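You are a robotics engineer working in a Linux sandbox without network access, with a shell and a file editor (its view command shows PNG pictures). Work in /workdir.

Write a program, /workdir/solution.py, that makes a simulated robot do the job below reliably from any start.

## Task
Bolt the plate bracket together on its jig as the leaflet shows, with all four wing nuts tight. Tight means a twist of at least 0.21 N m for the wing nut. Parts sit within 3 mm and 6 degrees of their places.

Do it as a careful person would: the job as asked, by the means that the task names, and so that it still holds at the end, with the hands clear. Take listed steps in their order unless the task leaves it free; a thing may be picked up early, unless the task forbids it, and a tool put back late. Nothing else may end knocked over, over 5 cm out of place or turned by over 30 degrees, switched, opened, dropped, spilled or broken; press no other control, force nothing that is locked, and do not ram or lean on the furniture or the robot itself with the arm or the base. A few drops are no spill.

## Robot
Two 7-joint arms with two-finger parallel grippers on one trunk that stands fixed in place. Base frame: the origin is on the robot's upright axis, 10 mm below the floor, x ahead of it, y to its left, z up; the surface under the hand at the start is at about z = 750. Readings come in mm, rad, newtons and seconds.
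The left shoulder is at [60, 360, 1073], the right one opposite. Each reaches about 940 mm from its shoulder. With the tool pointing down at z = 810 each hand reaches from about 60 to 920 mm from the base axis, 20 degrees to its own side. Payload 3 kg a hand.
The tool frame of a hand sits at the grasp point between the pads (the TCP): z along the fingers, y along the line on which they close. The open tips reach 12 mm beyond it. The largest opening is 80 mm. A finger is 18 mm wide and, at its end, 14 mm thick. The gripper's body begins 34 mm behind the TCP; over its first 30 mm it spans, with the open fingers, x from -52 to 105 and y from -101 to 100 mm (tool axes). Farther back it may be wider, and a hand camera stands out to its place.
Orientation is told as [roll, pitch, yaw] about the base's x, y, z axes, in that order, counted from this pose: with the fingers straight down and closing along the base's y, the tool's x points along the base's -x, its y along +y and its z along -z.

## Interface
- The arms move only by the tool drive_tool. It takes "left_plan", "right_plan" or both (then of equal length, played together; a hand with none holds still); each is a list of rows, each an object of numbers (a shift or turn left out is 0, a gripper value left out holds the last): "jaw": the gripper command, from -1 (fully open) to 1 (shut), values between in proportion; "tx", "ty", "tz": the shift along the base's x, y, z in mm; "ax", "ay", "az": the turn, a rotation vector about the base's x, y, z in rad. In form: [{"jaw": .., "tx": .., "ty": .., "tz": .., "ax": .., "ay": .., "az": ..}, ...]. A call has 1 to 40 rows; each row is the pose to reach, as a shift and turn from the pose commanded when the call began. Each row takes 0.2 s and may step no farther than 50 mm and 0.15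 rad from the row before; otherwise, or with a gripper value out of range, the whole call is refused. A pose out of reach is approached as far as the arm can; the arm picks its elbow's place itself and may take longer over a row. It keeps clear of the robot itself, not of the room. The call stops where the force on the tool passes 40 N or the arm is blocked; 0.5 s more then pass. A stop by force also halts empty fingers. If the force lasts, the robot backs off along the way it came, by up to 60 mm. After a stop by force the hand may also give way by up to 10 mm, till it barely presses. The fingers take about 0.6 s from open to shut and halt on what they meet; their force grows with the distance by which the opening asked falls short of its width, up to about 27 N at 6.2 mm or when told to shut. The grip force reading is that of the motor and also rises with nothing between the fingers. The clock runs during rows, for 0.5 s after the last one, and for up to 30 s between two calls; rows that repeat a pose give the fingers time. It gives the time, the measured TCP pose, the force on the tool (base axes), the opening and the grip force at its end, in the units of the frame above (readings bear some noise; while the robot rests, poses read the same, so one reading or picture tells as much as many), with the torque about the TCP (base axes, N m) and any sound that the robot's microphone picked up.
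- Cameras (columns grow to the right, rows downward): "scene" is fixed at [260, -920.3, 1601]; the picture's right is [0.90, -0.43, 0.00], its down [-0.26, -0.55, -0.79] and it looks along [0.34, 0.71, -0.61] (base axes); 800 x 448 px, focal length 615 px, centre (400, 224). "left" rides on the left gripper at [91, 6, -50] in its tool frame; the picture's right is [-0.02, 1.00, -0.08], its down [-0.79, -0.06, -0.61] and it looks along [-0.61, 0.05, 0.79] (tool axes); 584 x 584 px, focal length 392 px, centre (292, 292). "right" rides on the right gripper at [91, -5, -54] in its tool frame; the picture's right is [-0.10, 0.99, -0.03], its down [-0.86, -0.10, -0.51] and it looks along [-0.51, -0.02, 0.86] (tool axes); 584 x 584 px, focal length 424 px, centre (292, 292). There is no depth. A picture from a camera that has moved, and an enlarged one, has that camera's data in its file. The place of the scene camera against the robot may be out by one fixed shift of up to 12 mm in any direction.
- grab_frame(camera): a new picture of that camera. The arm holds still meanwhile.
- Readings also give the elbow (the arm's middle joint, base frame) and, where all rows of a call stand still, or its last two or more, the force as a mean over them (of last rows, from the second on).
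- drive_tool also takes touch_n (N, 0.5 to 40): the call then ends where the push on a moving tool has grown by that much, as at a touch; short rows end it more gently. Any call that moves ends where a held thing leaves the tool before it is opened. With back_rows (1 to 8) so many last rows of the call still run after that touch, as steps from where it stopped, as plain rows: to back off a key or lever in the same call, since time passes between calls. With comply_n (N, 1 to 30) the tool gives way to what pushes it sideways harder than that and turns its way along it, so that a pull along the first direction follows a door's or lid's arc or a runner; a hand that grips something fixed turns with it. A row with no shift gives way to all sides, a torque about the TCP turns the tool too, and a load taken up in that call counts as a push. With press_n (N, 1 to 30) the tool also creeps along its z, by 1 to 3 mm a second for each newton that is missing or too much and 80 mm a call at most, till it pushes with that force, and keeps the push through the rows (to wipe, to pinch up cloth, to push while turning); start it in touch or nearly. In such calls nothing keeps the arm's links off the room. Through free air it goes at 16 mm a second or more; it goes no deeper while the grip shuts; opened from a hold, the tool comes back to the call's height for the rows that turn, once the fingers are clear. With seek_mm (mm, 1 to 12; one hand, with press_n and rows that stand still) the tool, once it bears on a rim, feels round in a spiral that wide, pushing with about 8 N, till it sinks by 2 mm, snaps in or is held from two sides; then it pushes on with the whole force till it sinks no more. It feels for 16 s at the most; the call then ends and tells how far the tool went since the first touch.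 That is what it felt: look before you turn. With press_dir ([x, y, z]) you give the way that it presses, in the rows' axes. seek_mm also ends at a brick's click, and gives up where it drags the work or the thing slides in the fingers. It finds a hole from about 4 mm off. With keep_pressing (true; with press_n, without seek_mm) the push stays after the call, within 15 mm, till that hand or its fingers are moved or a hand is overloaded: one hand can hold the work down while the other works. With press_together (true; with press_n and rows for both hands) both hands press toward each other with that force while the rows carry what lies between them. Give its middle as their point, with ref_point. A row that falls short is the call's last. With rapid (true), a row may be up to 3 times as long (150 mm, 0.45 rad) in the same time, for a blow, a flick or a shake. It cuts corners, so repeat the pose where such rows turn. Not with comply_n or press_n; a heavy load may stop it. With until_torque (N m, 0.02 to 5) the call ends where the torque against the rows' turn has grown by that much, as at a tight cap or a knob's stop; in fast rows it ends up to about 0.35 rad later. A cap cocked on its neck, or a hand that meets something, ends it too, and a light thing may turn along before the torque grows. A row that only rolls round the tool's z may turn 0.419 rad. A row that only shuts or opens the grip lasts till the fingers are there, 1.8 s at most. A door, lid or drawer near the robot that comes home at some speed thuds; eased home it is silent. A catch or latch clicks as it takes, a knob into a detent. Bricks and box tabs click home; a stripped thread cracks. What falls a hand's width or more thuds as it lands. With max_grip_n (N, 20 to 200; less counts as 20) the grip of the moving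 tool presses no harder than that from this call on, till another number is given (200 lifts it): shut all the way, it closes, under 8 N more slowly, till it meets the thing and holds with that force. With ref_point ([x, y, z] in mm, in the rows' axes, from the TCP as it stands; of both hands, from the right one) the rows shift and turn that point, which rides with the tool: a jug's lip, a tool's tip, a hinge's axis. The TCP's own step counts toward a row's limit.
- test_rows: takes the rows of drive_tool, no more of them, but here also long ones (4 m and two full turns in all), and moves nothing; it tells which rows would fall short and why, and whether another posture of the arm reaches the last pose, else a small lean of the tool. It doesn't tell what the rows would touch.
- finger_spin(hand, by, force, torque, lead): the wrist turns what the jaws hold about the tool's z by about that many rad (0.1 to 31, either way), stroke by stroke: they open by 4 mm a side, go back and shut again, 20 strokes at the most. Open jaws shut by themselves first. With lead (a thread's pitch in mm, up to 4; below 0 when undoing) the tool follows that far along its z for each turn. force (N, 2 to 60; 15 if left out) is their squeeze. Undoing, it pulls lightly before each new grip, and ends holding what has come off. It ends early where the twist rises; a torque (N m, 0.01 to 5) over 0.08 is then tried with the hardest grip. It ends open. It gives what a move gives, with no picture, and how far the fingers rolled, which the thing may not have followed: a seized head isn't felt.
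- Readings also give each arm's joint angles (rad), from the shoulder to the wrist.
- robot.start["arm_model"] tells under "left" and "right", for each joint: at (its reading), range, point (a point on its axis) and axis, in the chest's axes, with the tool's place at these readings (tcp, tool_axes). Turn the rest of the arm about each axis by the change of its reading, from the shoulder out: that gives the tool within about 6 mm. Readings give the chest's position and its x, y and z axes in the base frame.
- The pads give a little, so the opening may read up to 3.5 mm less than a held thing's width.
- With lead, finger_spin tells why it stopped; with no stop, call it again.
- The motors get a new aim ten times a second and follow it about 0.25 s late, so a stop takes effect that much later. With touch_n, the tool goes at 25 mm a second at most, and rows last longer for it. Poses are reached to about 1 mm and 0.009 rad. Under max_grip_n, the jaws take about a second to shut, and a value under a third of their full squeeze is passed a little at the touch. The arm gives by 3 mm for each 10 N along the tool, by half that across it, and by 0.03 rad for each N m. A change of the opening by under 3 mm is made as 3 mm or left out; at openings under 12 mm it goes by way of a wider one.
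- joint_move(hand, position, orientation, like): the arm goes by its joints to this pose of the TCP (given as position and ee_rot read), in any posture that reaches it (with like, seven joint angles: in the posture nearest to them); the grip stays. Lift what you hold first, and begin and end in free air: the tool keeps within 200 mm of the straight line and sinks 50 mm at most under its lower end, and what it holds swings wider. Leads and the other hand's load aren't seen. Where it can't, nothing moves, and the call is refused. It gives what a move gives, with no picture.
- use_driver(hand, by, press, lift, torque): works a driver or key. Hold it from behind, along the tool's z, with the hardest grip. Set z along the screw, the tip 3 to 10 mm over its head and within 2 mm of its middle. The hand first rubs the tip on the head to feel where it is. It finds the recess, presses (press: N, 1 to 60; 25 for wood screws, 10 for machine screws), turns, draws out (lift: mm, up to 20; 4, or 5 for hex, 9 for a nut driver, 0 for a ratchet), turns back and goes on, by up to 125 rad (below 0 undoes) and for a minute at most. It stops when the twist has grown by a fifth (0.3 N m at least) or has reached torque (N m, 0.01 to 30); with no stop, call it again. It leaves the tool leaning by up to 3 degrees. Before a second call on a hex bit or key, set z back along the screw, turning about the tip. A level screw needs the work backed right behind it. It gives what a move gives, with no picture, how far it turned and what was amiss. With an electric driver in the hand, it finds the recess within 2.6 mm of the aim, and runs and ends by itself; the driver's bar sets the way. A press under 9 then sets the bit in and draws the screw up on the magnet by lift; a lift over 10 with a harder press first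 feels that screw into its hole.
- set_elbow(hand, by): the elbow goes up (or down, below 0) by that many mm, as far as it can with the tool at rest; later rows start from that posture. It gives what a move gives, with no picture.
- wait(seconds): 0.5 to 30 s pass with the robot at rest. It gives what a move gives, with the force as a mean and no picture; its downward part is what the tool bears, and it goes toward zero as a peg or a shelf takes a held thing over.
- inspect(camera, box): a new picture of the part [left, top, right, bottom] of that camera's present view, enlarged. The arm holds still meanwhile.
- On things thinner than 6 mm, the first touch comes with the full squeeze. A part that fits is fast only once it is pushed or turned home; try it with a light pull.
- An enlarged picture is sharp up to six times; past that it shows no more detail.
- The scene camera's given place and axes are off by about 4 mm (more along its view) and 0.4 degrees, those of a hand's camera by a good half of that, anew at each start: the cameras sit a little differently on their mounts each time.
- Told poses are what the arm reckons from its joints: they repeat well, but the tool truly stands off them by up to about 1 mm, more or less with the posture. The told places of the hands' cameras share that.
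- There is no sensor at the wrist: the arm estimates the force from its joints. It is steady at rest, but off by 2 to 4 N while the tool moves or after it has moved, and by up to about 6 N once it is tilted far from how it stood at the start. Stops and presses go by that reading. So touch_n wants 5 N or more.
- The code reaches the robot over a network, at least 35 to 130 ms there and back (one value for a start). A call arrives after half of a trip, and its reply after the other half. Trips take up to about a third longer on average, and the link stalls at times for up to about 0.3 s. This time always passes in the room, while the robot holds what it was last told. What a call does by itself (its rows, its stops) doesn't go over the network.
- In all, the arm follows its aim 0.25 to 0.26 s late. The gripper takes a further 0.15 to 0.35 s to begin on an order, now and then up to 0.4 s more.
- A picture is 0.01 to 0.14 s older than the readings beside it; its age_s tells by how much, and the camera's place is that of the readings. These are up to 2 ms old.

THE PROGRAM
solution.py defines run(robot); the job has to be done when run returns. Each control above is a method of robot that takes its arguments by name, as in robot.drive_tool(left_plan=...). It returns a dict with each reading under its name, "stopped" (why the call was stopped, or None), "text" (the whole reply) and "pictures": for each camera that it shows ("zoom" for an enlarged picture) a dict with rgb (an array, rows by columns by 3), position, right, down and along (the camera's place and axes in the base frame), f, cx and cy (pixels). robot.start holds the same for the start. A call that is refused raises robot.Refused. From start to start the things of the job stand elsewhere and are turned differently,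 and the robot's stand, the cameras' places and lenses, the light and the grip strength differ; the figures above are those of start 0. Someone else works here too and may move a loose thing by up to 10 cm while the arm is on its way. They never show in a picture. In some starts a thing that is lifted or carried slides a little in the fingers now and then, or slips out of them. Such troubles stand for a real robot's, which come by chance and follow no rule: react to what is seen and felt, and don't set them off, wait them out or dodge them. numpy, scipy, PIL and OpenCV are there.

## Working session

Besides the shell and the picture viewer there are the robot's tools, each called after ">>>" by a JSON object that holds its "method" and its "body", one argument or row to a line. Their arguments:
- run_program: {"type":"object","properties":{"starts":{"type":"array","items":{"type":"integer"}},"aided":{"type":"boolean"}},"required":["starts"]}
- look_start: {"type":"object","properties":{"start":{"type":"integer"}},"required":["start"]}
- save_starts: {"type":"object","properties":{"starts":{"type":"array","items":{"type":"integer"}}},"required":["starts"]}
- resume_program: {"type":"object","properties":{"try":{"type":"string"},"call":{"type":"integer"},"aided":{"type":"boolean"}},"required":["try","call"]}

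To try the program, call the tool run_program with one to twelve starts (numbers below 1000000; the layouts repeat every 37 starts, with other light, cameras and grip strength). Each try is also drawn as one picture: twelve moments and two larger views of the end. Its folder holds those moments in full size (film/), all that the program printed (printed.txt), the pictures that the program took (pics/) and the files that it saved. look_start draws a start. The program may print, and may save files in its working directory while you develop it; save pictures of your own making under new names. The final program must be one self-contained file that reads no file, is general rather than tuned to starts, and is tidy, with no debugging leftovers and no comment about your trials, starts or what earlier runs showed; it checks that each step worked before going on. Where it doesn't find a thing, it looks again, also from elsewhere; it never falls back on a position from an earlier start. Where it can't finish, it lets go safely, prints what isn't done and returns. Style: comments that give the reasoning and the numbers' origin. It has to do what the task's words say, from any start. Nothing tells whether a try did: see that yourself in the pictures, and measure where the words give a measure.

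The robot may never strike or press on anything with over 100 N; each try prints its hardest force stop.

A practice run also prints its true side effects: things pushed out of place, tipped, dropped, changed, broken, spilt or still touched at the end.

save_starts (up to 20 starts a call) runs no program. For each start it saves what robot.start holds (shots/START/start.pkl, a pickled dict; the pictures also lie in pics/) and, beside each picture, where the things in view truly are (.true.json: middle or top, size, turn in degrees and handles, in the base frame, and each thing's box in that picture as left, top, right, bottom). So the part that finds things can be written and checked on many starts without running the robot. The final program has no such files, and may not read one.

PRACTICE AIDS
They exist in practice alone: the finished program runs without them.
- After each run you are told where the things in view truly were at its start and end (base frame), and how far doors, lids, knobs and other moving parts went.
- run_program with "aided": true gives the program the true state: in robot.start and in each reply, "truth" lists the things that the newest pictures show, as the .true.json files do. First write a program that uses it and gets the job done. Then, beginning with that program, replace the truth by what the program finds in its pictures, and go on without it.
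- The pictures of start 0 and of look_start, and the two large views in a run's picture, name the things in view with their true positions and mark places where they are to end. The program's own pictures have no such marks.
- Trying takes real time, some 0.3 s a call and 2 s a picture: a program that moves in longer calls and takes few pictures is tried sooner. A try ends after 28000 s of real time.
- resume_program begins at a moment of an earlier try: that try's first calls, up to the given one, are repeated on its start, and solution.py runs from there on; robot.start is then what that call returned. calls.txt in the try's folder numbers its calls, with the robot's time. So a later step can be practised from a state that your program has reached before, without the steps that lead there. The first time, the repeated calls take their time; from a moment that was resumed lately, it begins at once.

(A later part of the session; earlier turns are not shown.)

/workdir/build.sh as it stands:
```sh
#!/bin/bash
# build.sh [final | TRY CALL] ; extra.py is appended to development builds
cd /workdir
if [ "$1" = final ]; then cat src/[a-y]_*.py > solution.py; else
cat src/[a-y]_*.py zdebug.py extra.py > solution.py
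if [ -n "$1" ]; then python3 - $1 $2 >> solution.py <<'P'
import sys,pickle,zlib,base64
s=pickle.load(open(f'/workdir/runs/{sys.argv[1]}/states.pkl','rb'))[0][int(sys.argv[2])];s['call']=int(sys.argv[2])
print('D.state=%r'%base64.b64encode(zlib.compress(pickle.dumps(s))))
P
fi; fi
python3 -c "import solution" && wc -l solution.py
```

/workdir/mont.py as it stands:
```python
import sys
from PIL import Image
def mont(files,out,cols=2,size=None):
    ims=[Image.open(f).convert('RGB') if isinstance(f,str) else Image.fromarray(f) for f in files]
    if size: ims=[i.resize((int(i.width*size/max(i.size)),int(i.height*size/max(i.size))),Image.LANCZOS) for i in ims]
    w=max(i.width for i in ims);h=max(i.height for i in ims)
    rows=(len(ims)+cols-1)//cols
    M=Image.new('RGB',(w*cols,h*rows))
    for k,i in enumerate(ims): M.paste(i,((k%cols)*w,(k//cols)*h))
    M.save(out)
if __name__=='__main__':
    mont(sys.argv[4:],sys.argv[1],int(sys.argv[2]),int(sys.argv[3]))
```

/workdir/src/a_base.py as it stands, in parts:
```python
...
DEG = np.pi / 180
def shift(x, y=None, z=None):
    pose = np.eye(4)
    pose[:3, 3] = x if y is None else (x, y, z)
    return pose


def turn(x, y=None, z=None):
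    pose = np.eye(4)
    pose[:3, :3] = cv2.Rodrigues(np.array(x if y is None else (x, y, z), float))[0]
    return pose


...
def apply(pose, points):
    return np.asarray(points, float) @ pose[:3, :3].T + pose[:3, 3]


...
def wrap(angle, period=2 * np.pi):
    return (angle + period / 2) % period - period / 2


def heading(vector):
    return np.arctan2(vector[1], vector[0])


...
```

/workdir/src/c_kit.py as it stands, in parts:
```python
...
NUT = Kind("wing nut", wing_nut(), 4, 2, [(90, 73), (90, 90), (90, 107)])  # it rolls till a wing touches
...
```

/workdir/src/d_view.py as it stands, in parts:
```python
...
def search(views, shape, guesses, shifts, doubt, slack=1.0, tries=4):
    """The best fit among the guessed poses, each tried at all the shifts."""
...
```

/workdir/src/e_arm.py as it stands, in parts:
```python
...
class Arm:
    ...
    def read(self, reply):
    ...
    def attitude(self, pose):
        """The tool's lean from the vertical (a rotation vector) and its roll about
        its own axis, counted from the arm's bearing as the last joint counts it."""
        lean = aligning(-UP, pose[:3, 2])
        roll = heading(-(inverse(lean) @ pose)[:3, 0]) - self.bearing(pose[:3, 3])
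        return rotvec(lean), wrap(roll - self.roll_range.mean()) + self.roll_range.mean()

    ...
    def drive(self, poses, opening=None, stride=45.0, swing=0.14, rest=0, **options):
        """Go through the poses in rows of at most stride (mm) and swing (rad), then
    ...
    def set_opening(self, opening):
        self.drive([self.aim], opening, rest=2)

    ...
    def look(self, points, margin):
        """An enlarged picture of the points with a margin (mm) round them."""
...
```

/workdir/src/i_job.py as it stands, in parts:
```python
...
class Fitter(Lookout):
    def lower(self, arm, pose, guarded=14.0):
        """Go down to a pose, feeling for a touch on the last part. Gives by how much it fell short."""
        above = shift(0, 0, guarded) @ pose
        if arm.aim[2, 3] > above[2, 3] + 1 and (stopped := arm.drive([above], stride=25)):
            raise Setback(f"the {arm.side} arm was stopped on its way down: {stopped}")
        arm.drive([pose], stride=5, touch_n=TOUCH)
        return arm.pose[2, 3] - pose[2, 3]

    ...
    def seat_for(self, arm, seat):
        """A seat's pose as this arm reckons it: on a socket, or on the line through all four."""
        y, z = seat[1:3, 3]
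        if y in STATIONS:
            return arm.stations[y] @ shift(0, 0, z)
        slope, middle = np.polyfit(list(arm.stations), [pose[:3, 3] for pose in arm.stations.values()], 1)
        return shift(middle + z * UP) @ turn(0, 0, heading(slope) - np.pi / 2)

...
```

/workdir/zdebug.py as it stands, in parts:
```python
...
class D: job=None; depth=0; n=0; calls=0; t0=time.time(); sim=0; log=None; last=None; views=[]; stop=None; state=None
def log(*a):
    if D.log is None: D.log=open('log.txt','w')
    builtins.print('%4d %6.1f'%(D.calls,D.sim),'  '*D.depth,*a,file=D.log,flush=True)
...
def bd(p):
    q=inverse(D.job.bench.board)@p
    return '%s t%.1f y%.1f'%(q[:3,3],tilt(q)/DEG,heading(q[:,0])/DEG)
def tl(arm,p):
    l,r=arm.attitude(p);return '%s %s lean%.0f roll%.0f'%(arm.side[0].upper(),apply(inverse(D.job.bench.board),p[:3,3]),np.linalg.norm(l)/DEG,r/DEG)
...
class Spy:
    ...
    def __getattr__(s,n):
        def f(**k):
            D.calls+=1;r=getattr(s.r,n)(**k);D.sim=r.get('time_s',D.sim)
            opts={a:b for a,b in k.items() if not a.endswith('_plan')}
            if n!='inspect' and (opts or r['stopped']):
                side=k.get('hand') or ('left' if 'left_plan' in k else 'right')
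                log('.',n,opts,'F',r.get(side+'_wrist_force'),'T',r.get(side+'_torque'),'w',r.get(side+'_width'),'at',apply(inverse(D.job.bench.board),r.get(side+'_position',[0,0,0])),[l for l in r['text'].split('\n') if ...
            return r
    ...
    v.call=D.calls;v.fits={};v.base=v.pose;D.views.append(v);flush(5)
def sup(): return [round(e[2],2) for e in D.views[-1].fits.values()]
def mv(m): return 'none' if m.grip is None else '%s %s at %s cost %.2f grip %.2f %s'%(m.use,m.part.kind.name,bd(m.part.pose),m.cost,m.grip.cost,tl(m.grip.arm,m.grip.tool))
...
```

```bash
cd /workdir && ls runs/011_start19 | grep -v '^d0' ; tail -30 runs/011_start19/log.txt | cut -c1-330; tail -20 runs/011_start19/calls.txt | cut -c1-200
```

```text
calls.txt
film
film.png
log.txt
pics
printed.txt
solution.py
states.pkl
 599  955.0    identify -> [-197.24  -19.74    7.86] wing nut [-219.24  -27.86   14.48] t87.5 y93.3 [np.float64(0.56)] (0.6s)
 600  955.0    identify -> [-196.24  -43.27    7.87] None [np.float64(0.48)] (0.7s)
 601  955.0    identify -> [-193.21   20.67    7.84] None [np.float64(0.27)] (0.4s)
 602  955.0    identify -> [-177.51  -19.37    7.87] None [np.float64(0.25)] (0.4s)
 603  955.0    identify -> [-196.39   44.84    7.83] None [np.float64(0.54)] (0.5s)
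 604  955.0    identify -> [-226.08   26.22    7.82] None [np.float64(0.4)] (0.6s)
 605  955.0    identify -> [-225.56   47.8     7.81] None [np.float64(0.39)] (0.5s)
 606  955.0    identify -> [-226.53    6.24    7.82] None [np.float64(0.38)] (0.6s)
 607  955.0    identify -> [-219.75   69.83    7.81] None [np.float64(0.43)] (0.6s)
 608  955.0    identify -> [-227.    -14.95    7.83] None [np.float64(0.31)] (0.4s)
 609  955.0    identify -> [-197.89   66.52    7.82] None [np.float64(0.41)] (0.5s)
 610  955.0    identify -> [-229.69  -41.54    7.84] None [np.float64(0.32)] (0.5s)
 610  955.0  survey -> [] (10.5s)
 610  955.0  choose wing nut [-90.   50.2]
 610  955.0    move -> stand up wing nut at [-208.82 -193.4     6.53] t90.2 y-52.2 cost 2.27 grip 0.00 R [-221.16 -202.95   11.93] lean5 roll-6 (4.9s)
 610  955.0    move -> stand up wing nut at [-162.26  142.38    6.54] t90.3 y-128.5 cost 2.63 grip 0.04 L [-174.49  152.09   11.95] lean5 roll-36 (3.8s)
 610  955.0    move -> shift wing nut at [-218.9   -25.41    6.29] t87.4 y93.7 cost 4.13 grip 0.40 R [-210.71  -25.4    12.65] lean0 roll35 (0.6s)
 610  955.0    move -> shift wing nut at [-218.97   45.8     6.51] t87.4 y95.4 cost 3.70 grip 0.00 R [-210.78   45.8    12.87] lean0 roll32 (0.5s)
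 610  955.0    move -> fit wing nut at [-183.7    -0.25    0.18] t1.6 y110.0 cost 0.10 grip 0.00 L [-183.84    0.06   16.98] lean0 roll43 (0.0s)
 614  983.2  measure -> left [-184.11   -0.13    0.04] t0.2 y112.6 [np.float64(0.85)] (0.4s)
 614  983.2  move -> fit wing nut at [-184.11   -0.13    0.03] t0.2 y112.6 cost 0.10 grip 0.00 L [-184.1    -0.17   16.83] lean0 roll45 (0.0s)
 614  983.2  pick 
 618  993.3      . drive_tool {'touch_n': 8.0} F [0.1, 1.7, 1.5] T [-0.16, 0.04, -0.06] w 40.0 at [-184.08    0.26   16.53] ["left joints allow a turn about the tool's z of: [5.236, -0.698]"]
 618  993.3    lower -> -0.30 L [-184.1    -0.17   16.83] lean0 roll45 (0.0s)
 620  996.6  pick -> w 31.3 hold [ 0.22  0.02 16.1 ] (0.1s)
 621 1001.0    check_hold w 31.3
 622 1001.0    check_hold -> [ 0.07 -0.23 -0.49] [ 0.04 -0.35  0.11] [np.float64(0.9)] (0.0s)
 623 1002.4    settle_at -> [-0.05 -0.36  0.05] [-0.15  0.05 -0.09] (0.0s)
 623 1002.4  line_up -> part at [ -0.26 -89.96  59.5 ] t0.2 y0.3 (0.2s)
 623 1002.4  !! fitted 15 real 1015
604 962.6 s inspect
605 963.3 s inspect
606 963.9 s inspect
607 964.6 s inspect
608 965.3 s inspect
609 965.8 s inspect
610 966.5 s inspect
611 979.1 s drive_tool
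612 979.2 s inspect
613 983.2 s drive_tool
614 983.2 s inspect
615 990.8 s drive_tool
616 990.9 s inspect
617 992.1 s drive_tool
618 993.3 s drive_tool
619 994.8 s drive_tool
620 996.6 s drive_tool
621 1001.0 s drive_tool
622 1001.0 s inspect
623 1002.4 s drive_tool
```

```bash
cd /workdir && python3 - <<'E'
s=open('zdebug.py').read()
s=s.replace("if not l.startswith(('left_','right_','chest','time_s'))])","if not l.startswith(('left_','right_','chest','time_s')) and 'joints allow' not in l] or '')")
s=s.replace("def sup(): return [round(e[2],2) for","def sup(): return [round(float(e[2]),2) for")
open('zdebug.py','w').write(s)
E
cat > extra.py <<'E'
def screw(self,arm,grip,tool,entry):
    seat=tool@arm.hold
    def see(n):
        v=arm.look(apply(seat,NUT.shape.corners),14)
        g=[shift(0,0,z)@seat@turn(0,0,a*DEG) for a in range(0,180,5) for z in range(0,9,2)]
        p,s=search([v],NUT.shape,g,np.zeros((1,3)),(.5,.5,2,.05,.05,.1))
        log(n,'nut',bd(p),round(float(s),2),'tool',tl(arm,arm.pose),arm.force,arm.torque,arm.width)
    see('hover')
    self.lower(arm,shift(0,0,entry-5)@tool,20)
    see('touch')
    for k in range(3):
        arm.read(arm.robot.finger_spin(hand=arm.side,by=6.28,lead=1,torque=0.3));arm.aim=arm.pose
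        see('spin')
    raise SystemExit
Fitter.screw=screw
E
./build.sh 011_start19 610
```

```text
1591 solution.py
```

>>> {"method": "resume_program", "body": {
  "try": "011_start19",
  "call": 610
}}

```text
start 19: the program crashed; ended at 967 s after 1 calls; force stops 0; side effects: none; picture: runs/012_start19/film.png
truly, at the start (base frame, mm): slim bracket plate middle [507.0, 191.0, 772.0], turned 90.0 degrees; grey felt liner middle [603.0, 386.0, 773.0], turned 174.0 degrees; slim bracket plate middle [605.0, 498.0, 772.0], turned -165.0 degrees; long bolt middle [432.0, 56.0, 776.0], turned -131.0 degrees; white spacer middle [683.0, -124.0, 764.0], turned 27.0 degrees; wide washer middle [558.0, 18.0, 767.0], turned -105.0 degrees; long bolt middle [592.0, -128.0, 776.0], turned -161.0 degrees; white spacer middle [654.0, -155.0, 764.0], turned -158.0 degrees; wide washer middle [558.0, -40.0, 767.0], turned 101.0 degrees; long bolt middle [598.0, 47.0, 776.0], turned 32.0 degrees; white spacer middle [615.0, -38.0, 764.0], turned -145.0 degrees; wide washer middle [556.0, -98.0, 767.0], turned 92.0 degrees; long bolt middle [699.0, 46.0, 776.0], turned 18.0 degrees; white spacer middle [603.0, -162.0, 764.0], turned 101.0 degrees; wide washer middle [556.0, -156.0, 767.0], turned 87.0 degrees; wing nut middle [477.0, 336.0, 763.0], turned -130.0 degrees
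truly, at the end (base frame, mm): slim bracket plate middle [645.0, 187.0, 780.0], turned 89.0 degrees; grey felt liner middle [644.0, 187.0, 784.0], turned 89.0 degrees; slim bracket plate middle [645.0, 188.0, 804.0], turned 89.0 degrees; long bolt middle [645.0, 217.0, 794.0], turned -151.0 degrees; wide washer middle [646.0, 278.0, 806.0], turned -77.0 degrees; long bolt middle [644.0, 157.0, 794.0], turned -151.0 degrees; wide washer middle [645.0, 217.0, 806.0], turned 119.0 degrees; long bolt middle [644.0, 97.0, 794.0], turned 30.0 degrees; white spacer middle [644.0, 97.0, 794.0], turned -136.0 degrees; wide washer middle [643.0, 97.0, 806.0], turned 104.0 degrees; long bolt middle [646.0, 277.0, 794.0], turned -31.0 degrees; wide washer middle [644.0, 157.0, 806.0], turned 119.0 degrees; wing nut middle [478.0, 338.0, 763.0], turned -130.0 degrees; wing nut middle [429.0, -11.0, 763.0], turned -53.0 degrees; wing nut middle [457.0, -152.0, 765.0], turned 82.0 degrees; wing nut middle [460.0, 189.0, 765.0], turned 112.0 degrees
[611] ure = robot.start["pictures"].get(side) or robot.grab_frame(camera=side)["pictures"][side]
                                                   ~~~~~~~~~~~~~~~~^^^^^^^^^^^^^
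  File "solution.py", line 1499, in f
    log('.',n,opts,'F',r.get(side+'_wrist_force'),'T',r.get(side+'_torque'),'w',r.get(side+'_width'),'at',apply(inverse(D.job.bench.board),r.get(side+'_position',[0,0,0])),[l for l in r['text'].split('\n') if not l.startswith(('left_','right_','chest','time_s')) and 'joints allow' not in l] or '')
                                                                                                                        ^^^^^^^^^^^
AttributeError: 'NoneType' object has no attribute 'bench'

Traceback (most recent call last):
  File "solution.py", line 1575, in run
    print('fitted',len(D.job.bench.fitted),'real %.0f'%(time.time()-D.t0))
                       ^^^^^^^^^^^
AttributeError: 'NoneType' object has no attribute 'bench'
```

```bash
cd /workdir && sed -i "s/if n!='inspect' and (opts/if n not in ('inspect','grab_frame') and (opts/" zdebug.py && ./build.sh 011_start19 610
```

```text
1591 solution.py
```

>>> {"method": "resume_program", "body": {
  "try": "011_start19",
  "call": 610
}}

```text
start 19: the program ran to its end; ended at 1092 s after 25 calls; force stops 0; side effects: none; picture: runs/013_start19/film.png
truly, at the start (base frame, mm): slim bracket plate middle [507.0, 191.0, 772.0], turned 90.0 degrees; grey felt liner middle [603.0, 386.0, 773.0], turned 174.0 degrees; slim bracket plate middle [605.0, 498.0, 772.0], turned -165.0 degrees; long bolt middle [432.0, 56.0, 776.0], turned -131.0 degrees; white spacer middle [683.0, -124.0, 764.0], turned 27.0 degrees; wide washer middle [558.0, 18.0, 767.0], turned -105.0 degrees; long bolt middle [592.0, -128.0, 776.0], turned -161.0 degrees; white spacer middle [654.0, -155.0, 764.0], turned -158.0 degrees; wide washer middle [558.0, -40.0, 767.0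], turned 101.0 degrees; long bolt middle [598.0, 47.0, 776.0], turned 32.0 degrees; white spacer middle [615.0, -38.0, 764.0], turned -145.0 degrees; wide washer middle [556.0, -98.0, 767.0], turned 92.0 degrees; long bolt middle [699.0, 46.0, 776.0], turned 18.0 degrees; white spacer middle [603.0, -162.0, 764.0], turned 101.0 degrees; wide washer middle [556.0, -156.0, 767.0], turned 87.0 degrees; wing nut middle [477.0, 336.0, 763.0], turned -130.0 degrees
truly, at the end (base frame, mm): slim bracket plate middle [645.0, 187.0, 780.0], turned 89.0 degrees; grey felt liner middle [645.0, 187.0, 784.0], turned 89.0 degrees; slim bracket plate middle [645.0, 187.0, 804.0], turned 89.0 degrees; long bolt middle [645.0, 217.0, 794.0], turned -151.0 degrees; wide washer middle [646.0, 277.0, 806.0], turned -77.0 degrees; long bolt middle [644.0, 157.0, 794.0], turned -151.0 degrees; wide washer middle [645.0, 216.0, 806.0], turned 119.0 degrees; long bolt middle [644.0, 97.0, 794.0], turned 20.0 degrees; white spacer middle [644.0, 97.0, 794.0], turned -135.0 degrees; wide washer middle [644.0, 97.0, 806.0], turned 104.0 degrees; long bolt middle [646.0, 277.0, 794.0], turned -30.0 degrees; wide washer middle [645.0, 157.0, 806.0], turned 120.0 degrees; wing nut middle [478.0, 337.0, 763.0], turned -130.0 degrees; wing nut middle [429.0, -11.0, 763.0], turned -53.0 degrees; wing nut middle [457.0, -152.0, 765.0], turned 82.0 degrees; wing nut middle [644.0, 97.0, 820.0], turned 54.0 degrees
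[635] fitted 15 real 473
```

```bash
cd /workdir; tail -16 runs/013_start19/log.txt | cut -c1-600
```

```text
 622  997.3  pick -> w 31.3 hold [-0.12  0.02 16.6 ] (0.1s)
 623 1001.7    check_hold w 31.3
 624 1001.7    check_hold -> [-0.   -0.13 -0.6 ] [-0.06 -0.19  0.14] [0.89] (0.0s)
 626 1004.3    settle_at -> [ 0.14 -0.52 -0.28] [ 0.07  0.32 -0.03] (0.0s)
 626 1004.3  line_up -> part at [ -0.1 -90.3  59.8] t0.3 y0.2 (0.2s)
 627 1004.3  hover nut [  0.03 -90.42  59.67] t0.9 y1.7 0.88 tool L [ -0.02 -90.31  75.8 ] lean1 roll-66 [ 2.3  1.8 -0.6] [-0.25  0.27 -0.11] 31.3
 628 1005.9    . drive_tool {'touch_n': 8.0} F [1.6, 2.6, 0.9] T [-0.37, 0.16, -0.1] w 31.3 at [  0.08 -90.72  72.6 ] ["stopped in row 2 (left hand): the force on the tool changed by as much as was asked; the commanded pose now lies on the row's line, as far along as the tool got"]
 628 1005.9  lower -> 4.58 L [  0.12 -90.83  68.03] lean1 roll-66 (0.0s)
 629 1005.9  touch nut [  0.03 -90.51  56.61] t0.9 y1.1 0.89 tool L [  0.08 -90.72  72.6 ] lean1 roll-66 [1.6 2.6 0.9] [-0.37  0.16 -0.1 ] 31.3
 630 1035.7  . finger_spin {'hand': 'left', 'by': 6.28, 'lead': 1, 'torque': 0.3} F [2.2, 1.9, -0.2] T [-0.08, 0.29, -0.18] w 49.0 at [ -1.01 -91.52  71.7 ] ['fingers rolled: 6.283', 'strokes: 4']
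 631 1035.7  spin nut [ -0.73 -90.85  55.06] t0.5 y16.1 0.88 tool L [ -1.01 -91.52  71.7 ] lean1 roll-65 [ 2.2  1.9 -0.2] [-0.08  0.29 -0.18] 49.0
 632 1053.7  . finger_spin {'hand': 'left', 'by': 6.28, 'lead': 1, 'torque': 0.3} F [2.0, 0.1, -1.5] T [-0.07, 0.22, 0.05] w 11.5 at [ -0.71 -91.52  68.4 ] ['fingers rolled: 0.192', 'strokes: 1', 'stopped: the grip shut on nothing']
 633 1053.7  spin nut [ -0.7  -90.57  55.45] t0.3 y53.5 0.8 tool L [ -0.71 -91.52  68.4 ] lean1 roll-79 [ 2.   0.1 -1.5] [-0.07  0.22  0.05] 11.5
 634 1091.7  . finger_spin {'hand': 'left', 'by': 6.28, 'lead': 1, 'torque': 0.3} F [0.1, 1.9, -0.5] T [-0.19, -0.03, -0.07] w 19.4 at [  0.39 -91.31  67.3 ] ['fingers rolled: 6.283', 'strokes: 6']
 635 1091.7  spin nut [ -0.03 -90.93  55.45] t0.3 y55.0 0.89 tool L [  0.39 -91.31  67.3 ] lean1 roll-79 [ 0.1  1.9 -0.5] [-0.19 -0.03 -0.07] 19.4
 635 1091.7  !! fitted 15 real 473
```

```bash
cd /workdir && python3 mont.py tmp/m.jpg 3 450 runs/013_start19/d06{27,29,31,33,35}.jpg
```

```text
(no output)
```

View /workdir/tmp/m.jpg

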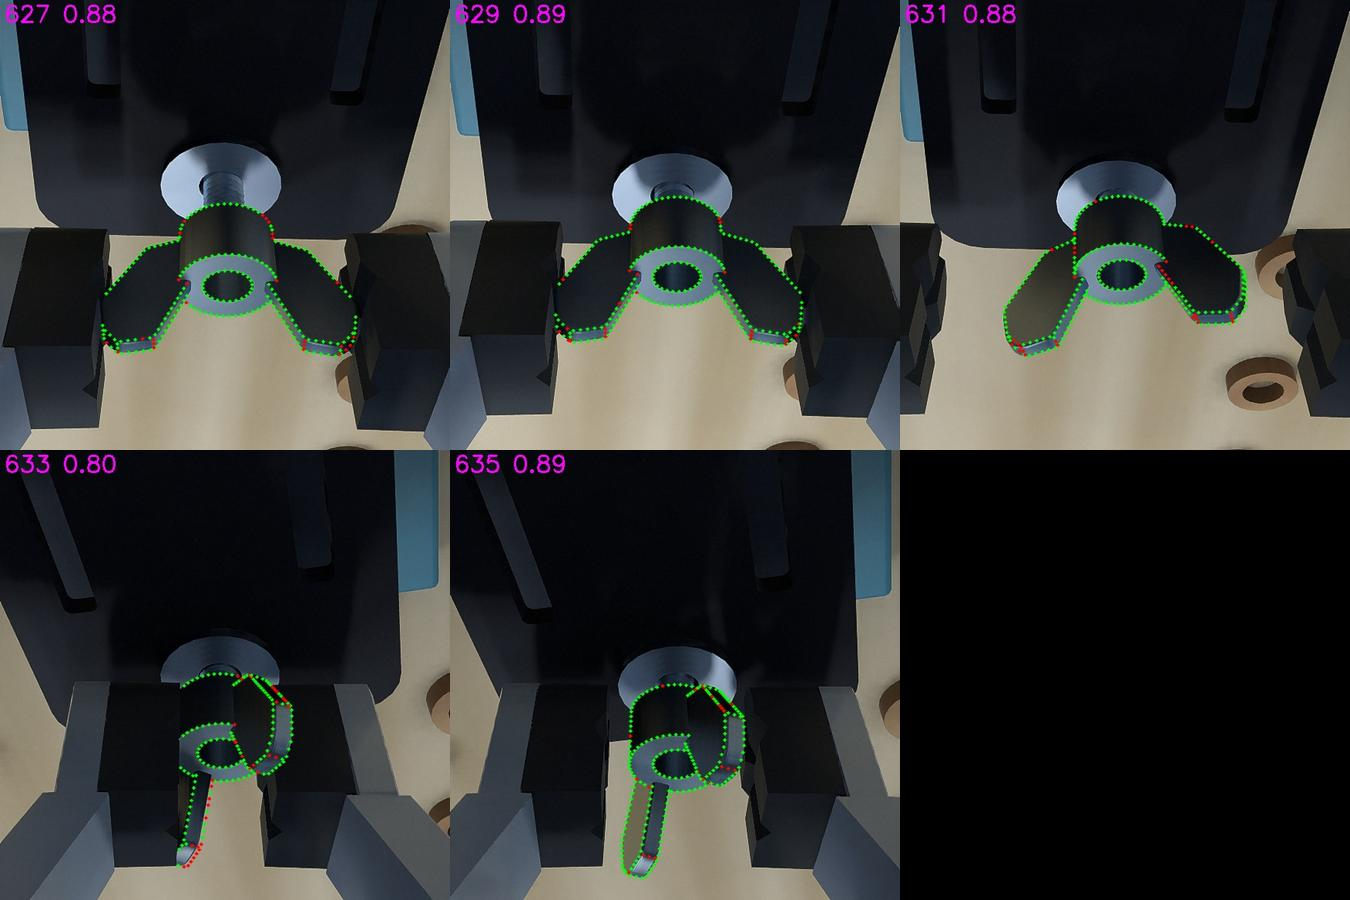

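```bash
cd /workdir && cat > extra.py <<'E'
def screw(self,arm,grip,tool,entry):
    seat=tool@arm.hold;hold=arm.hold
    def see(n):
        v=arm.look(apply(seat,NUT.shape.corners),14)
        g=[shift(0,0,z)@seat@turn(0,0,a*DEG) for a in range(0,180,10) for z in range(0,9,2)]
        p,s=search([v],NUT.shape,g,np.zeros((1,3)),(.15,.15,2,.02,.02,.1))
        log(n,'nut',bd(p),round(float(s),2),'tool',tl(arm,arm.pose),'rel %.1f'%(wrap(heading(p[:,0])-heading(arm.pose[:,1]),np.pi)/DEG),arm.force,arm.torque,arm.width)
        return p
    def roll(a,dz=0,sw=.3,op=None,**k):
        n=int(np.ceil(abs(a)/sw))
        return arm.drive([shift(0,0,dz*f)@arm.aim@turn(0,0,a*f) for f in np.arange(1,n+1)/n],op,swing=.41,**k)
    log(arm.roll_range/DEG)
    roll(-(arm.roll_range[1]-.5-arm.attitude(arm.aim)[1]),rest=2)
    p=see('hover')
    arm.drive([shift(0,0,-4)@arm.aim],stride=1,rest=2)
    see('touch')
    roll(4.5,-.7,rest=2,until_torque=.3)
    see('first')
    for k in range(15):
        arm.set_opening(44)
        roll(-np.pi,sw=.4,rest=2)
        p=see('open')
        roll(-wrap(heading(p[:,0])-heading(arm.pose[:,1]),np.pi))
        arm.set_opening(0)
        if roll(np.pi,-.5,sw=.3 if p[2,3]-seat[2,3]>1.3 else .06,rest=2,until_torque=.2): 
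            see('stopped')
            if p[2,3]-seat[2,3]<1.3: break
    for k in range(16):
        roll(4*DEG,rest=4);see('t')
        x=[l for l in arm.reply['text'].split('\n') if 'sound' in l or 'crack' in l]
        if x: log(x)
    raise SystemExit
Fitter.screw=screw
E
./build.sh 011_start19 610
```

```text
1609 solution.py
```

>>> {"method": "resume_program", "body": {
  "try": "011_start19",
  "call": 610
}}

```text
start 19: the program ran to its end; ended at 1181 s after 133 calls; force stops 0; side effects: pb nut3 is still touched; picture: runs/014_start19/film.png
truly, at the start (base frame, mm): slim bracket plate middle [507.0, 191.0, 772.0], turned 90.0 degrees; grey felt liner middle [603.0, 386.0, 773.0], turned 174.0 degrees; slim bracket plate middle [605.0, 498.0, 772.0], turned -165.0 degrees; long bolt middle [432.0, 56.0, 776.0], turned -131.0 degrees; white spacer middle [683.0, -124.0, 764.0], turned 27.0 degrees; wide washer middle [558.0, 18.0, 767.0], turned -105.0 degrees; long bolt middle [592.0, -128.0, 776.0], turned -161.0 degrees; white spacer middle [654.0, -155.0, 764.0], turned -158.0 degrees; wide washer middle [558.0, -40.0, 767.0], turned 101.0 degrees; long bolt middle [598.0, 47.0, 776.0], turned 32.0 degrees; white spacer middle [615.0, -38.0, 764.0], turned -145.0 degrees; wide washer middle [556.0, -98.0, 767.0], turned 92.0 degrees; long bolt middle [699.0, 46.0, 776.0], turned 18.0 degrees; white spacer middle [603.0, -162.0, 764.0], turned 101.0 degrees; wide washer middle [556.0, -156.0, 767.0], turned 87.0 degrees; wing nut middle [477.0, 336.0, 763.0], turned -130.0 degrees
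truly, at the end (base frame, mm): slim bracket plate middle [645.0, 187.0, 780.0], turned 89.0 degrees; grey felt liner middle [645.0, 187.0, 784.0], turned 89.0 degrees; slim bracket plate middle [646.0, 188.0, 804.0], turned 89.0 degrees; long bolt middle [645.0, 217.0, 794.0], turned -151.0 degrees; wide washer middle [647.0, 278.0, 806.0], turned -76.0 degrees; long bolt middle [645.0, 158.0, 794.0], turned -151.0 degrees; wide washer middle [646.0, 217.0, 807.0], turned 119.0 degrees; long bolt middle [644.0, 98.0, 795.0], turned 15.0 degrees; white spacer middle [645.0, 98.0, 795.0], turned -133.0 degrees; wide washer middle [645.0, 98.0, 807.0], turned 101.0 degrees; long bolt middle [646.0, 278.0, 794.0], turned -31.0 degrees; wide washer middle [646.0, 158.0, 807.0], turned 119.0 degrees; wing nut middle [478.0, 338.0, 763.0], turned -130.0 degrees; wing nut middle [429.0, -10.0, 763.0], turned -53.0 degrees; wing nut middle [457.0, -151.0, 765.0], turned 82.0 degrees; wing nut middle [645.0, 98.0, 816.0], turned -7.0 degrees
[743] fitted 15 real 784
```

```bash
cd /workdir; sed -n '/line_up/,$p' runs/014_start19/log.txt | cut -c1-200
```

```text
 628 1006.8  line_up -> part at [ -0.36 -90.62  59.72] t0.2 y0.0 (0.2s)
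 628 1006.8  [-209.  119.]
 630 1009.8  hover nut [  0.15 -90.14  59.28] t0.3 y152.7 0.63 tool L [  0.48 -91.41  76.2 ] lean1 roll90 rel -3.7 [ 0.5  1.7 -0.1] [-0.17  0.09 -0.17] 31.3
 632 1011.9  touch nut [  0.29 -90.23  55.85] t0.4 y150.7 0.6 tool L [  0.58 -91.01  71.9 ] lean1 roll90 rel -5.6 [1.1 2.4 1.4] [-0.26  0.08 -0.09] 31.3
 633 1016.1  . drive_tool {'until_torque': 0.3} F [2.4, 4.1, 0.1] T [-0.19, 0.28, -0.15] w 31.3 at [  0.08 -90.92  71.5 ] 
 634 1016.1  first nut [ -0.1  -90.48  55.32] t0.6 y81.1 0.89 tool L [  0.08 -90.92  71.5 ] lean0 roll-167 rel 1.8 [2.4 4.1 0.1] [-0.19  0.28 -0.15] 31.3
 637 1020.6  open nut [ -0.11 -90.45  55.67] t0.6 y85.9 0.9 tool L [  0.79 -91.31  71.  ] lean1 roll12 rel 7.4 [1.2 0.9 0.3] [ 0.04  0.17 -0.2 ] 44.3
 640 1027.6  . drive_tool {'until_torque': 0.2} F [1.9, 1.2, -3.5] T [-0.14, 0.18, -0.01] w 31.3 at [  0.08 -90.62  71.  ] 
 643 1031.7  open nut [ -0.04 -90.43  54.81] t0.1 y94.2 0.84 tool L [  0.48 -90.71  70.6 ] lean1 roll20 rel 8.2 [ 0.8  1.7 -0.7] [-0.16  0.13 -0.23] 44.3
 646 1035.9  . drive_tool {'until_torque': 0.2} F [3.0, 2.2, -1.3] T [-0.2, 0.32, -0.17] w 31.3 at [  0.09 -91.42  70.3 ] ['stopped in row 3 (left hand): the torque grew by the amount asked; the comma
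 647 1035.9  stopped nut [ -0.06 -90.37  55.08] t0.2 y70.8 0.47 tool L [  0.09 -91.42  70.3 ] lean1 roll10 rel -5.1 [ 3.   2.2 -1.3] [-0.2   0.32 -0.17] 31.3
 650 1039.3  open nut [  0.22 -90.1   54.72] t0.4 y77.4 0.8 tool L [  0.67 -89.61  71.3 ] lean1 roll93 rel -82.0 [ 1.3  1.9 -1.1] [-0.21  0.17 -0.15] 44.3
 653 1045.9  . drive_tool {'until_torque': 0.2} F [1.9, -1.3, -0.5] T [-0.29, 0.2, -0.07] w 31.3 at [  0.48 -91.11  71.  ] 
 656 1050.0  open nut [ -0.05 -90.5   54.65] t0.7 y81.2 0.88 tool L [  1.08 -90.11  70.8 ] lean1 roll11 rel 4.0 [ 1.6  0.1 -0.8] [-0.08  0.09 -0.17] 44.3
 659 1056.2  . drive_tool {'until_torque': 0.2} F [1.0, -1.0, -0.2] T [-0.25, 0.07, -0.15] w 31.3 at [  0.39 -91.61  70.4 ] 
 662 1060.1  open nut [ -0.09 -90.4   54.07] t0.3 y85.5 0.8 tool L [  0.98 -90.41  70.2 ] lean1 roll15 rel 4.4 [ 1.7  1.9 -0.1] [-0.22  0.21 -0.12] 44.3
 665 1065.9  . drive_tool {'until_torque': 0.2} F [1.8, -0.2, -1.8] T [-0.5, 0.03, -0.03] w 31.0 at [ -0.01 -91.42  69.9 ] 
 668 1070.1  open nut [ -0.07 -90.39  53.48] t0.4 y98.4 0.86 tool L [  0.78 -90.31  70.2 ] lean1 roll19 rel 12.7 [ 0.6  1.6 -0.9] [-0.21  0.1  -0.22] 43.9
 671 1077.1  . drive_tool {'until_torque': 0.2} F [1.5, 1.5, -0.1] T [-0.02, 0.14, -0.02] w 31.3 at [  0.58 -90.91  69.3 ] ['stopped in row 11 (left hand): the torque grew by the amount asked; the com
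 672 1077.1  stopped nut [  0.05 -90.32  52.63] t0.6 y123.1 0.71 tool L [  0.58 -90.91  69.3 ] lean1 roll-129 rel 5.5 [ 1.5  1.5 -0.1] [-0.02  0.14 -0.02] 31.3
 675 1081.6  open nut [  0.03 -90.3   53.25] t1.1 y121.8 0.74 tool L [  0.89 -91.01  69.6 ] lean1 roll51 rel 4.3 [ 1.8  1.6 -0.4] [-0.12  0.27 -0.14] 44.3
 678 1087.4  . drive_tool {'until_torque': 0.2} F [0.0, 2.2, 0.4] T [-0.21, 0.17, -0.09] w 31.3 at [  0.28 -90.81  69.1 ] 
 681 1091.5  open nut [  0.19 -90.39  52.59] t0.4 y128.2 0.87 tool L [  1.29 -91.01  68.9 ] lean1 roll56 rel 6.4 [1.  2.6 0.9] [-0.23  0.19 -0.09] 44.3
 684 1095.4  . drive_tool {'until_torque': 0.2} F [0.9, 2.0, -1.8] T [-0.24, 0.11, -0.07] w 31.3 at [  0.99 -91.31  68.8 ] ['stopped in row 3 (left hand): the torque grew by the amount asked; the comm
 685 1095.4  stopped nut [ -0.06 -90.29  52.71] t0.8 y92.6 0.48 tool L [  0.99 -91.31  68.8 ] lean0 roll30 rel -3.6 [ 0.9  2.  -1.8] [-0.24  0.11 -0.07] 31.3
 688 1098.7  open nut [  0.35 -90.16  52.29] t0.4 y97.9 0.65 tool L [  1.07 -89.61  69.9 ] lean1 roll93 rel -61.4 [ 0.8  1.7 -0.5] [-0.19  0.13 -0.09] 44.3
 691 1105.9  . drive_tool {'until_torque': 0.2} F [0.6, -2.4, -0.8] T [-0.57, 0.0, -0.22] w 31.3 at [  1.29 -91.51  69.9 ] 
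 694 1110.5  open nut [ -0.04 -90.48  52.95] t0.9 y98.8 0.45 tool L [  1.27 -89.61  69.6 ] lean0 roll32 rel 0.8 [0.2 2.4 0.5] [-0.24 -0.04 -0.12] 44.3
 697 1117.1  . drive_tool {'until_torque': 0.2} F [0.2, -0.6, 1.0] T [-0.39, -0.05, -0.23] w 31.0 at [  1.38 -90.81  69.4 ] 
 700 1121.2  open nut [  0.04 -90.3   51.79] t0.5 y113.3 0.9 tool L [  1.47 -89.31  69.  ] lean1 roll33 rel 14.3 [0.3 1.3 0.1] [-0.18  0.17 -0.1 ] 44.3
 703 1132.5  . drive_tool {'until_torque': 0.2} F [-0.2, -3.1, 1.2] T [-0.12, 0.09, 0.0] w 31.3 at [  0.88 -90.51  68.9 ] 
 704 1136.1  . drive_tool {'until_torque': 0.2} F [-0.8, -2.9, -0.9] T [-0.29, -0.05, -0.18] w 31.3 at [  1.88 -90.1   69.  ] 
 707 1140.7  open nut [  0.07 -90.24  51.1 ] t0.8 y122.8 0.9 tool L [  1.17 -89.31  68.6 ] lean1 roll47 rel 9.7 [0.7 2.7 0.4] [-0.28  0.16 -0.08] 44.3
 710 1151.4  . drive_tool {'until_torque': 0.2} F [1.7, -0.3, -0.9] T [0.01, 0.18, -0.08] w 31.3 at [  1.28 -90.71  68.7 ] ['stopped in row 21 (left hand): the torque grew by the amount asked; the com
 711 1151.4  stopped nut [  0.06 -89.88  50.58] t0.2 y58.9 0.85 tool L [  1.28 -90.71  68.7 ] lean1 roll-10 rel 2.8 [ 1.7 -0.3 -0.9] [ 0.01  0.18 -0.08] 31.3
 713 1153.2  t nut [  0.07 -89.91  50.91] t0.1 y54.7 0.85 tool L [  1.29 -90.91  68.7 ] lean1 roll-14 rel 2.4 [ 1.  -0.8  1.5] [-0.06  0.16 -0.03] 31.3
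 715 1155.1  t nut [  0.04 -90.1   50.79] t0.8 y51.4 0.89 tool L [  1.29 -91.11  68.6 ] lean1 roll-18 rel 3.1 [ 3.   0.6 -0.8] [-0.12  0.35 -0.14] 31.3
 717 1157.0  t nut [  0.12 -89.96  50.77] t0.6 y46.7 0.83 tool L [  1.39 -91.01  68.6 ] lean1 roll-22 rel 2.4 [ 2.7 -1.4 -1.1] [-0.06  0.3  -0.19] 31.3
 719 1158.8  t nut [  0.12 -89.96  50.75] t0.6 y42.7 0.83 tool L [  1.39 -91.21  68.6 ] lean1 roll-26 rel 2.5 [ 1.9  0.1 -2.1] [-0.17  0.25 -0.09] 31.3
 721 1160.6  t nut [  0.14 -89.96  51.06] t0.7 y37.5 0.87 tool L [  1.29 -91.21  68.6 ] lean1 roll-30 rel 1.4 [-0.3 -1.8 -1.4] [-0.08  0.01 -0.07] 31.3
 723 1162.5  t nut [  0.16 -89.98  51.04] t0.4 y34.8 0.85 tool L [  1.49 -91.31  68.4 ] lean1 roll-34 rel 2.9 [ 2.6 -3.  -0.4] [ 0.05  0.18 -0.02] 31.3
 725 1164.4  t nut [  0.22 -90.    51.  ] t0.5 y31.5 0.81 tool L [  1.39 -91.41  68.4 ] lean1 roll-38 rel 3.7 [-0.1 -1.4  0.4] [-0.18  0.03 -0.07] 31.3
 727 1166.2  t nut [  0.24 -90.02  50.8 ] t0.6 y28.2 0.82 tool L [  1.39 -91.51  68.5 ] lean1 roll-42 rel 4.0 [ 1.3 -0.7  1.5] [-0.2   0.17 -0.08] 31.3
 729 1168.1  t nut [  0.3  -90.02  51.15] t0.5 y23.3 0.75 tool L [  1.29 -91.51  68.5 ] lean1 roll-46 rel 3.4 [ 2.1 -0.1  0. ] [-0.2   0.23  0.  ] 31.3
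 731 1170.0  t nut [  0.2  -90.05  51.16] t0.5 y19.6 0.68 tool L [  1.19 -91.51  68.7 ] lean1 roll-50 rel 3.6 [ 0.7 -1.   1.2] [-0.11  0.14 -0.03] 31.3
 733 1171.8  t nut [  0.15 -90.07  51.21] t0.5 y15.7 0.78 tool L [  1.09 -91.51  68.8 ] lean0 roll-54 rel 3.6 [-0.1 -0.9  0.2] [-0.3   0.01 -0.1 ] 31.3
 735 1173.7  t nut [  0.16 -90.04  51.28] t0.6 y10.7 0.78 tool L [  0.99 -91.51  68.8 ] lean0 roll-58 rel 2.8 [ 1.  -2.1  0.3] [-0.15  0.16 -0.06] 31.3
 737 1175.6  t nut [  0.29 -90.05  51.2 ] t0.4 y8.0 0.72 tool L [  0.79 -91.61  69.1 ] lean1 roll-62 rel 4.2 [ 0.8 -2.8 -1.4] [0.01 0.19 0.  ] 31.3
 739 1177.4  t nut [  0.21 -90.15  51.08] t0.7 y5.4 0.76 tool L [  0.69 -91.71  69.2 ] lean1 roll-66 rel 5.7 [ 1.  -1.1 -0.2] [-0.25  0.11 -0.16] 31.3
 741 1179.3  t nut [  0.27 -90.13  51.44] t0.5 y1.6 0.7 tool L [  0.79 -91.61  69.3 ] lean0 roll-70 rel 5.6 [ 1.  -2.6 -0.5] [-0.06  0.05 -0.05] 31.3
 743 1181.1  t nut [  0.27 -90.07  51.42] t0.3 y176.3 0.66 tool L [  0.69 -91.71  69.1 ] lean1 roll-74 rel 4.4 [ 0.5 -1.6  0.9] [-0.08  0.   -0.08] 31.3
 743 1181.1  !! fitted 15 real 784
```

```bash
cd /workdir && cat > extra.py <<'E'
def install(self,kind,seat):
    arm=self.arms[0];arm.aim=arm.pose;D.calls=744
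    seat=self.seat_for(arm,seat)
    def see(n):
        v=arm.look(apply(seat,NUT.shape.corners),14)
        g=[shift(0,0,z)@seat@turn(0,0,a*DEG) for a in range(0,180,10) for z in range(0,3,2)]
        p,s=search([v],NUT.shape,g,np.zeros((1,3)),(.15,.15,2,.02,.02,.1))
        log(n,'nut',bd(p),round(float(s),2),'tool',tl(arm,arm.pose),'rel %.1f'%(wrap(heading(p[:,0])-heading(arm.pose[:,1]),np.pi)/DEG),arm.force,arm.torque,arm.width,'real %.0f'%(time.time()-D.t0))
        return p
    def roll(a,dz=0,sw=.3,op=None,**k):
        n=int(np.ceil(abs(a)/sw))
        return arm.drive([shift(0,0,dz*f)@arm.aim@turn(0,0,a*f) for f in np.arange(1,n+1)/n],op,swing=.41,**k)
    arm.drive([shift(0,0,-1.2)@arm.aim],rest=3);log(arm.reply['text'],list(arm.reply))
    r=arm.robot.r.wait(seconds=2);log(r['text'],list(r))
    log([arm.robot.r.wait(seconds=.5)['left_torque'][2] for k in range(8)])
    log([arm.robot.r.wait(seconds=2)['left_torque'][2] for k in range(5)])
    r=arm.robot.r.inspect(camera='left',box=[0,0,100,100]);log(list(r))
    for k in range(26):
        roll(12*DEG,-.033,rest=4);see('t')
        x=[l for l in arm.reply['text'].split('\n') if 'sound' in l or 'crack' in l]
        if x: log(x)
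        if arm.width<27: break
    raise SystemExit
Fitter.install=install
E
./build.sh 011_start19 610
```

```text
1600 solution.py
```

>>> {"method": "resume_program", "body": {
  "try": "014_start19",
  "call": 743
}}

```text
start 19: the program ran to its end; ended at 1225 s after 38 calls; force stops 0; side effects: pb nut3 is still touched; picture: runs/015_start19/film.png
truly, at the start (base frame, mm): slim bracket plate middle [507.0, 191.0, 772.0], turned 90.0 degrees; grey felt liner middle [603.0, 386.0, 773.0], turned 174.0 degrees; slim bracket plate middle [605.0, 498.0, 772.0], turned -165.0 degrees; long bolt middle [432.0, 56.0, 776.0], turned -131.0 degrees; white spacer middle [683.0, -124.0, 764.0], turned 27.0 degrees; wide washer middle [558.0, 18.0, 767.0], turned -105.0 degrees; long bolt middle [592.0, -128.0, 776.0], turned -161.0 degrees; white spacer middle [654.0, -155.0, 764.0], turned -158.0 degrees; wide washer middle [558.0, -40.0, 767.0], turned 101.0 degrees; long bolt middle [598.0, 47.0, 776.0], turned 32.0 degrees; white spacer middle [615.0, -38.0, 764.0], turned -145.0 degrees; wide washer middle [556.0, -98.0, 767.0], turned 92.0 degrees; long bolt middle [699.0, 46.0, 776.0], turned 18.0 degrees; white spacer middle [603.0, -162.0, 764.0], turned 101.0 degrees; wide washer middle [556.0, -156.0, 767.0], turned 87.0 degrees; wing nut middle [477.0, 336.0, 763.0], turned -130.0 degrees
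truly, at the end (base frame, mm): slim bracket plate middle [643.0, 187.0, 787.0], turned 91.0 degrees; grey felt liner middle [642.0, 186.0, 791.0], turned 91.0 degrees; slim bracket plate middle [644.0, 186.0, 811.0], turned 91.0 degrees; long bolt middle [644.0, 157.0, 794.0], turned -151.0 degrees; long bolt middle [645.0, 97.0, 795.0], turned 16.0 degrees; white spacer middle [645.0, 97.0, 795.0], turned -131.0 degrees; wide washer middle [646.0, 96.0, 807.0], turned 102.0 degrees; white spacer middle [644.0, 156.0, 799.0], turned 121.0 degrees; wide washer middle [644.0, 155.0, 811.0], turned 121.0 degrees; wing nut middle [478.0, 338.0, 763.0], turned -130.0 degrees; wing nut middle [429.0, -10.0, 763.0], turned -53.0 degrees; wing nut middle [457.0, -151.0, 765.0], turned 82.0 degrees; wing nut middle [646.0, 95.0, 816.0], turned -59.0 degrees; bracket jig middle [645.0, 188.0, 767.0], turned -91.0 degrees; bracket kit board middle [585.0, 188.0, 759.0], turned -91.0 degrees; label middle [583.0, -527.0, 823.0], turned -91.0 degrees
[765] fitted 15 real 957
```

```bash
cd /workdir; cat runs/015_start19/log.txt | grep -v '^right_\|^chest'| cut -c1-400
```

```text
 745 1182.8  time_s: 1182.8
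left_position: [644.5, 96.3, 824.6]
left_ee_rot: [-0.003, 0.01, -1.719]
left_wrist_force: [0.2, -1.3, 2.6]
left_mean force: [0.16, -1.23, 2.56]
left_torque: [-0.05, 0.01, -0.05]
left_width: 31.3
left_grasp_force: 38.8
left_joint angles: [2.599, -1.187, -1.95, 1.758, -1.236, 1.162, -0.649]
left_elbow: [359.9, 451.1, 1163.1]
left joints allow a turn about the tool's z of: [2.967, -2.793]
 745 1182.8  time_s: 1185.3
left_position: [644.4, 96.3, 824.3]
left_ee_rot: [-0.003, 0.01, -1.719]
left_wrist_force: [0.5, -1.6, 0.7]
left_mean force: [0.4, -1.46, 0.93]
left_torque: [-0.08, 0.0, -0.07]
left_width: 31.3
left_grasp_force: 38.8
left_joint angles: [2.599, -1.187, -1.95, 1.758, -1.236, 1.162, -0.649]
left_elbow: [359.9, 451.1, 1163.1]
 745 1182.8  [-0.07, -0.09, -0.09, -0.09, -0.08, -0.07, -0.08, -0.07]
 745 1182.8  [-0.06, -0.08, -0.06, -0.06, -0.1]
 745 1182.8  ['stopped', 'text', '5.84 times; it has an f, cx and cy of its own', 'pictures']
 747 1208.4  t nut [ -0.   -90.39  50.2 ] t0.2 y165.5 0.64 tool L [  0.49 -91.41  68.1 ] lean0 roll-86 rel 5.3 [-1.8 -2.1  2.2] [-0.09  0.02 -0.1 ] 31.3 real 877
 749 1210.3  t nut [ -0.13 -90.35  49.85] t0.4 y156.5 0.48 tool L [  0.59 -91.41  68.1 ] lean1 roll-98 rel 8.3 [-1.9  0.4  2.4] [-0.26  0.21 -0.04] 31.3 real 886
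 751 1212.2  t nut [ -0.17 -90.46  49.7 ] t0.2 y142.8 0.46 tool L [  0.69 -91.11  68.1 ] lean1 roll-110 rel 6.9 [-1.8  0.   2.5] [-0.05  0.19 -0.08] 31.3 real 896
 753 1214.0  t nut [ -0.18 -90.56  49.44] t0.5 y130.3 0.52 tool L [  0.69 -90.91  68.2 ] lean1 roll-122 rel 6.2 [-0.4  0.2  4.1] [-0.26  0.07  0.02] 31.3 real 906
 755 1215.9  t nut [ -0.17 -90.46  49.47] t0.3 y124.7 0.46 tool L [  1.08 -90.61  68.3 ] lean0 roll-134 rel 12.5 [1.4 1.4 4.2] [-0.33  0.23  0.01] 31.3 real 915
 757 1217.8  t nut [ -0.22 -90.38  49.48] t0.3 y97.1 0.52 tool L [  1.28 -90.31  68.3 ] lean1 roll-146 rel -3.4 [-1.1  0.   2.4] [-0.29 -0.08  0.06] 31.3 real 923
 759 1219.6  t nut [ -0.3  -90.07  49.41] t0.5 y99.1 0.48 tool L [  1.08 -89.81  68.1 ] lean0 roll-158 rel 10.4 [0.7 2.2 4.1] [-0.35  0.12  0.15] 31.3 real 932
 761 1221.4  t nut [ -0.24 -90.33  50.36] t0.5 y101.5 0.34 tool L [  0.88 -89.81  67.6 ] lean1 roll-170 rel 25.2 [0.8 4.7 1.3] [-0.03  0.09  0.  ] 31.0 real 940
 763 1223.3  t nut [ -0.27 -90.41  50.54] t0.5 y109.6 0.36 tool L [  1.67 -89.4   67.  ] lean1 roll-182 rel 45.6 [1.3 5.8 1.2] [-0.38  0.18 -0.17] 29.5 real 949
 765 1225.1  t nut [ -0.33 -90.4   49.74] t0.5 y127.0 0.41 tool L [  0.39 -91.31  67.6 ] lean0 roll-194 rel 75.0 [-3.   3.2 -0.6] [-0.42  0.07 -0.28] 11.2 real 957
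 765 1225.1  !! fitted 15 real 957
```

```bash
cd /workdir && ls runs/015_start19/film; python3 mont.py tmp/m.jpg 4 380 runs/015_start19/d07{47,53,55,57,59,61,63,65}.jpg
```

```text
00_966s.png
01_966s.png
02_1018s.png
03_1018s.png
04_1073s.png
05_1073s.png
06_1133s.png
07_1133s.png
08_1193s.png
09_1193s.png
10_1225s.png
11_1225s.png
```

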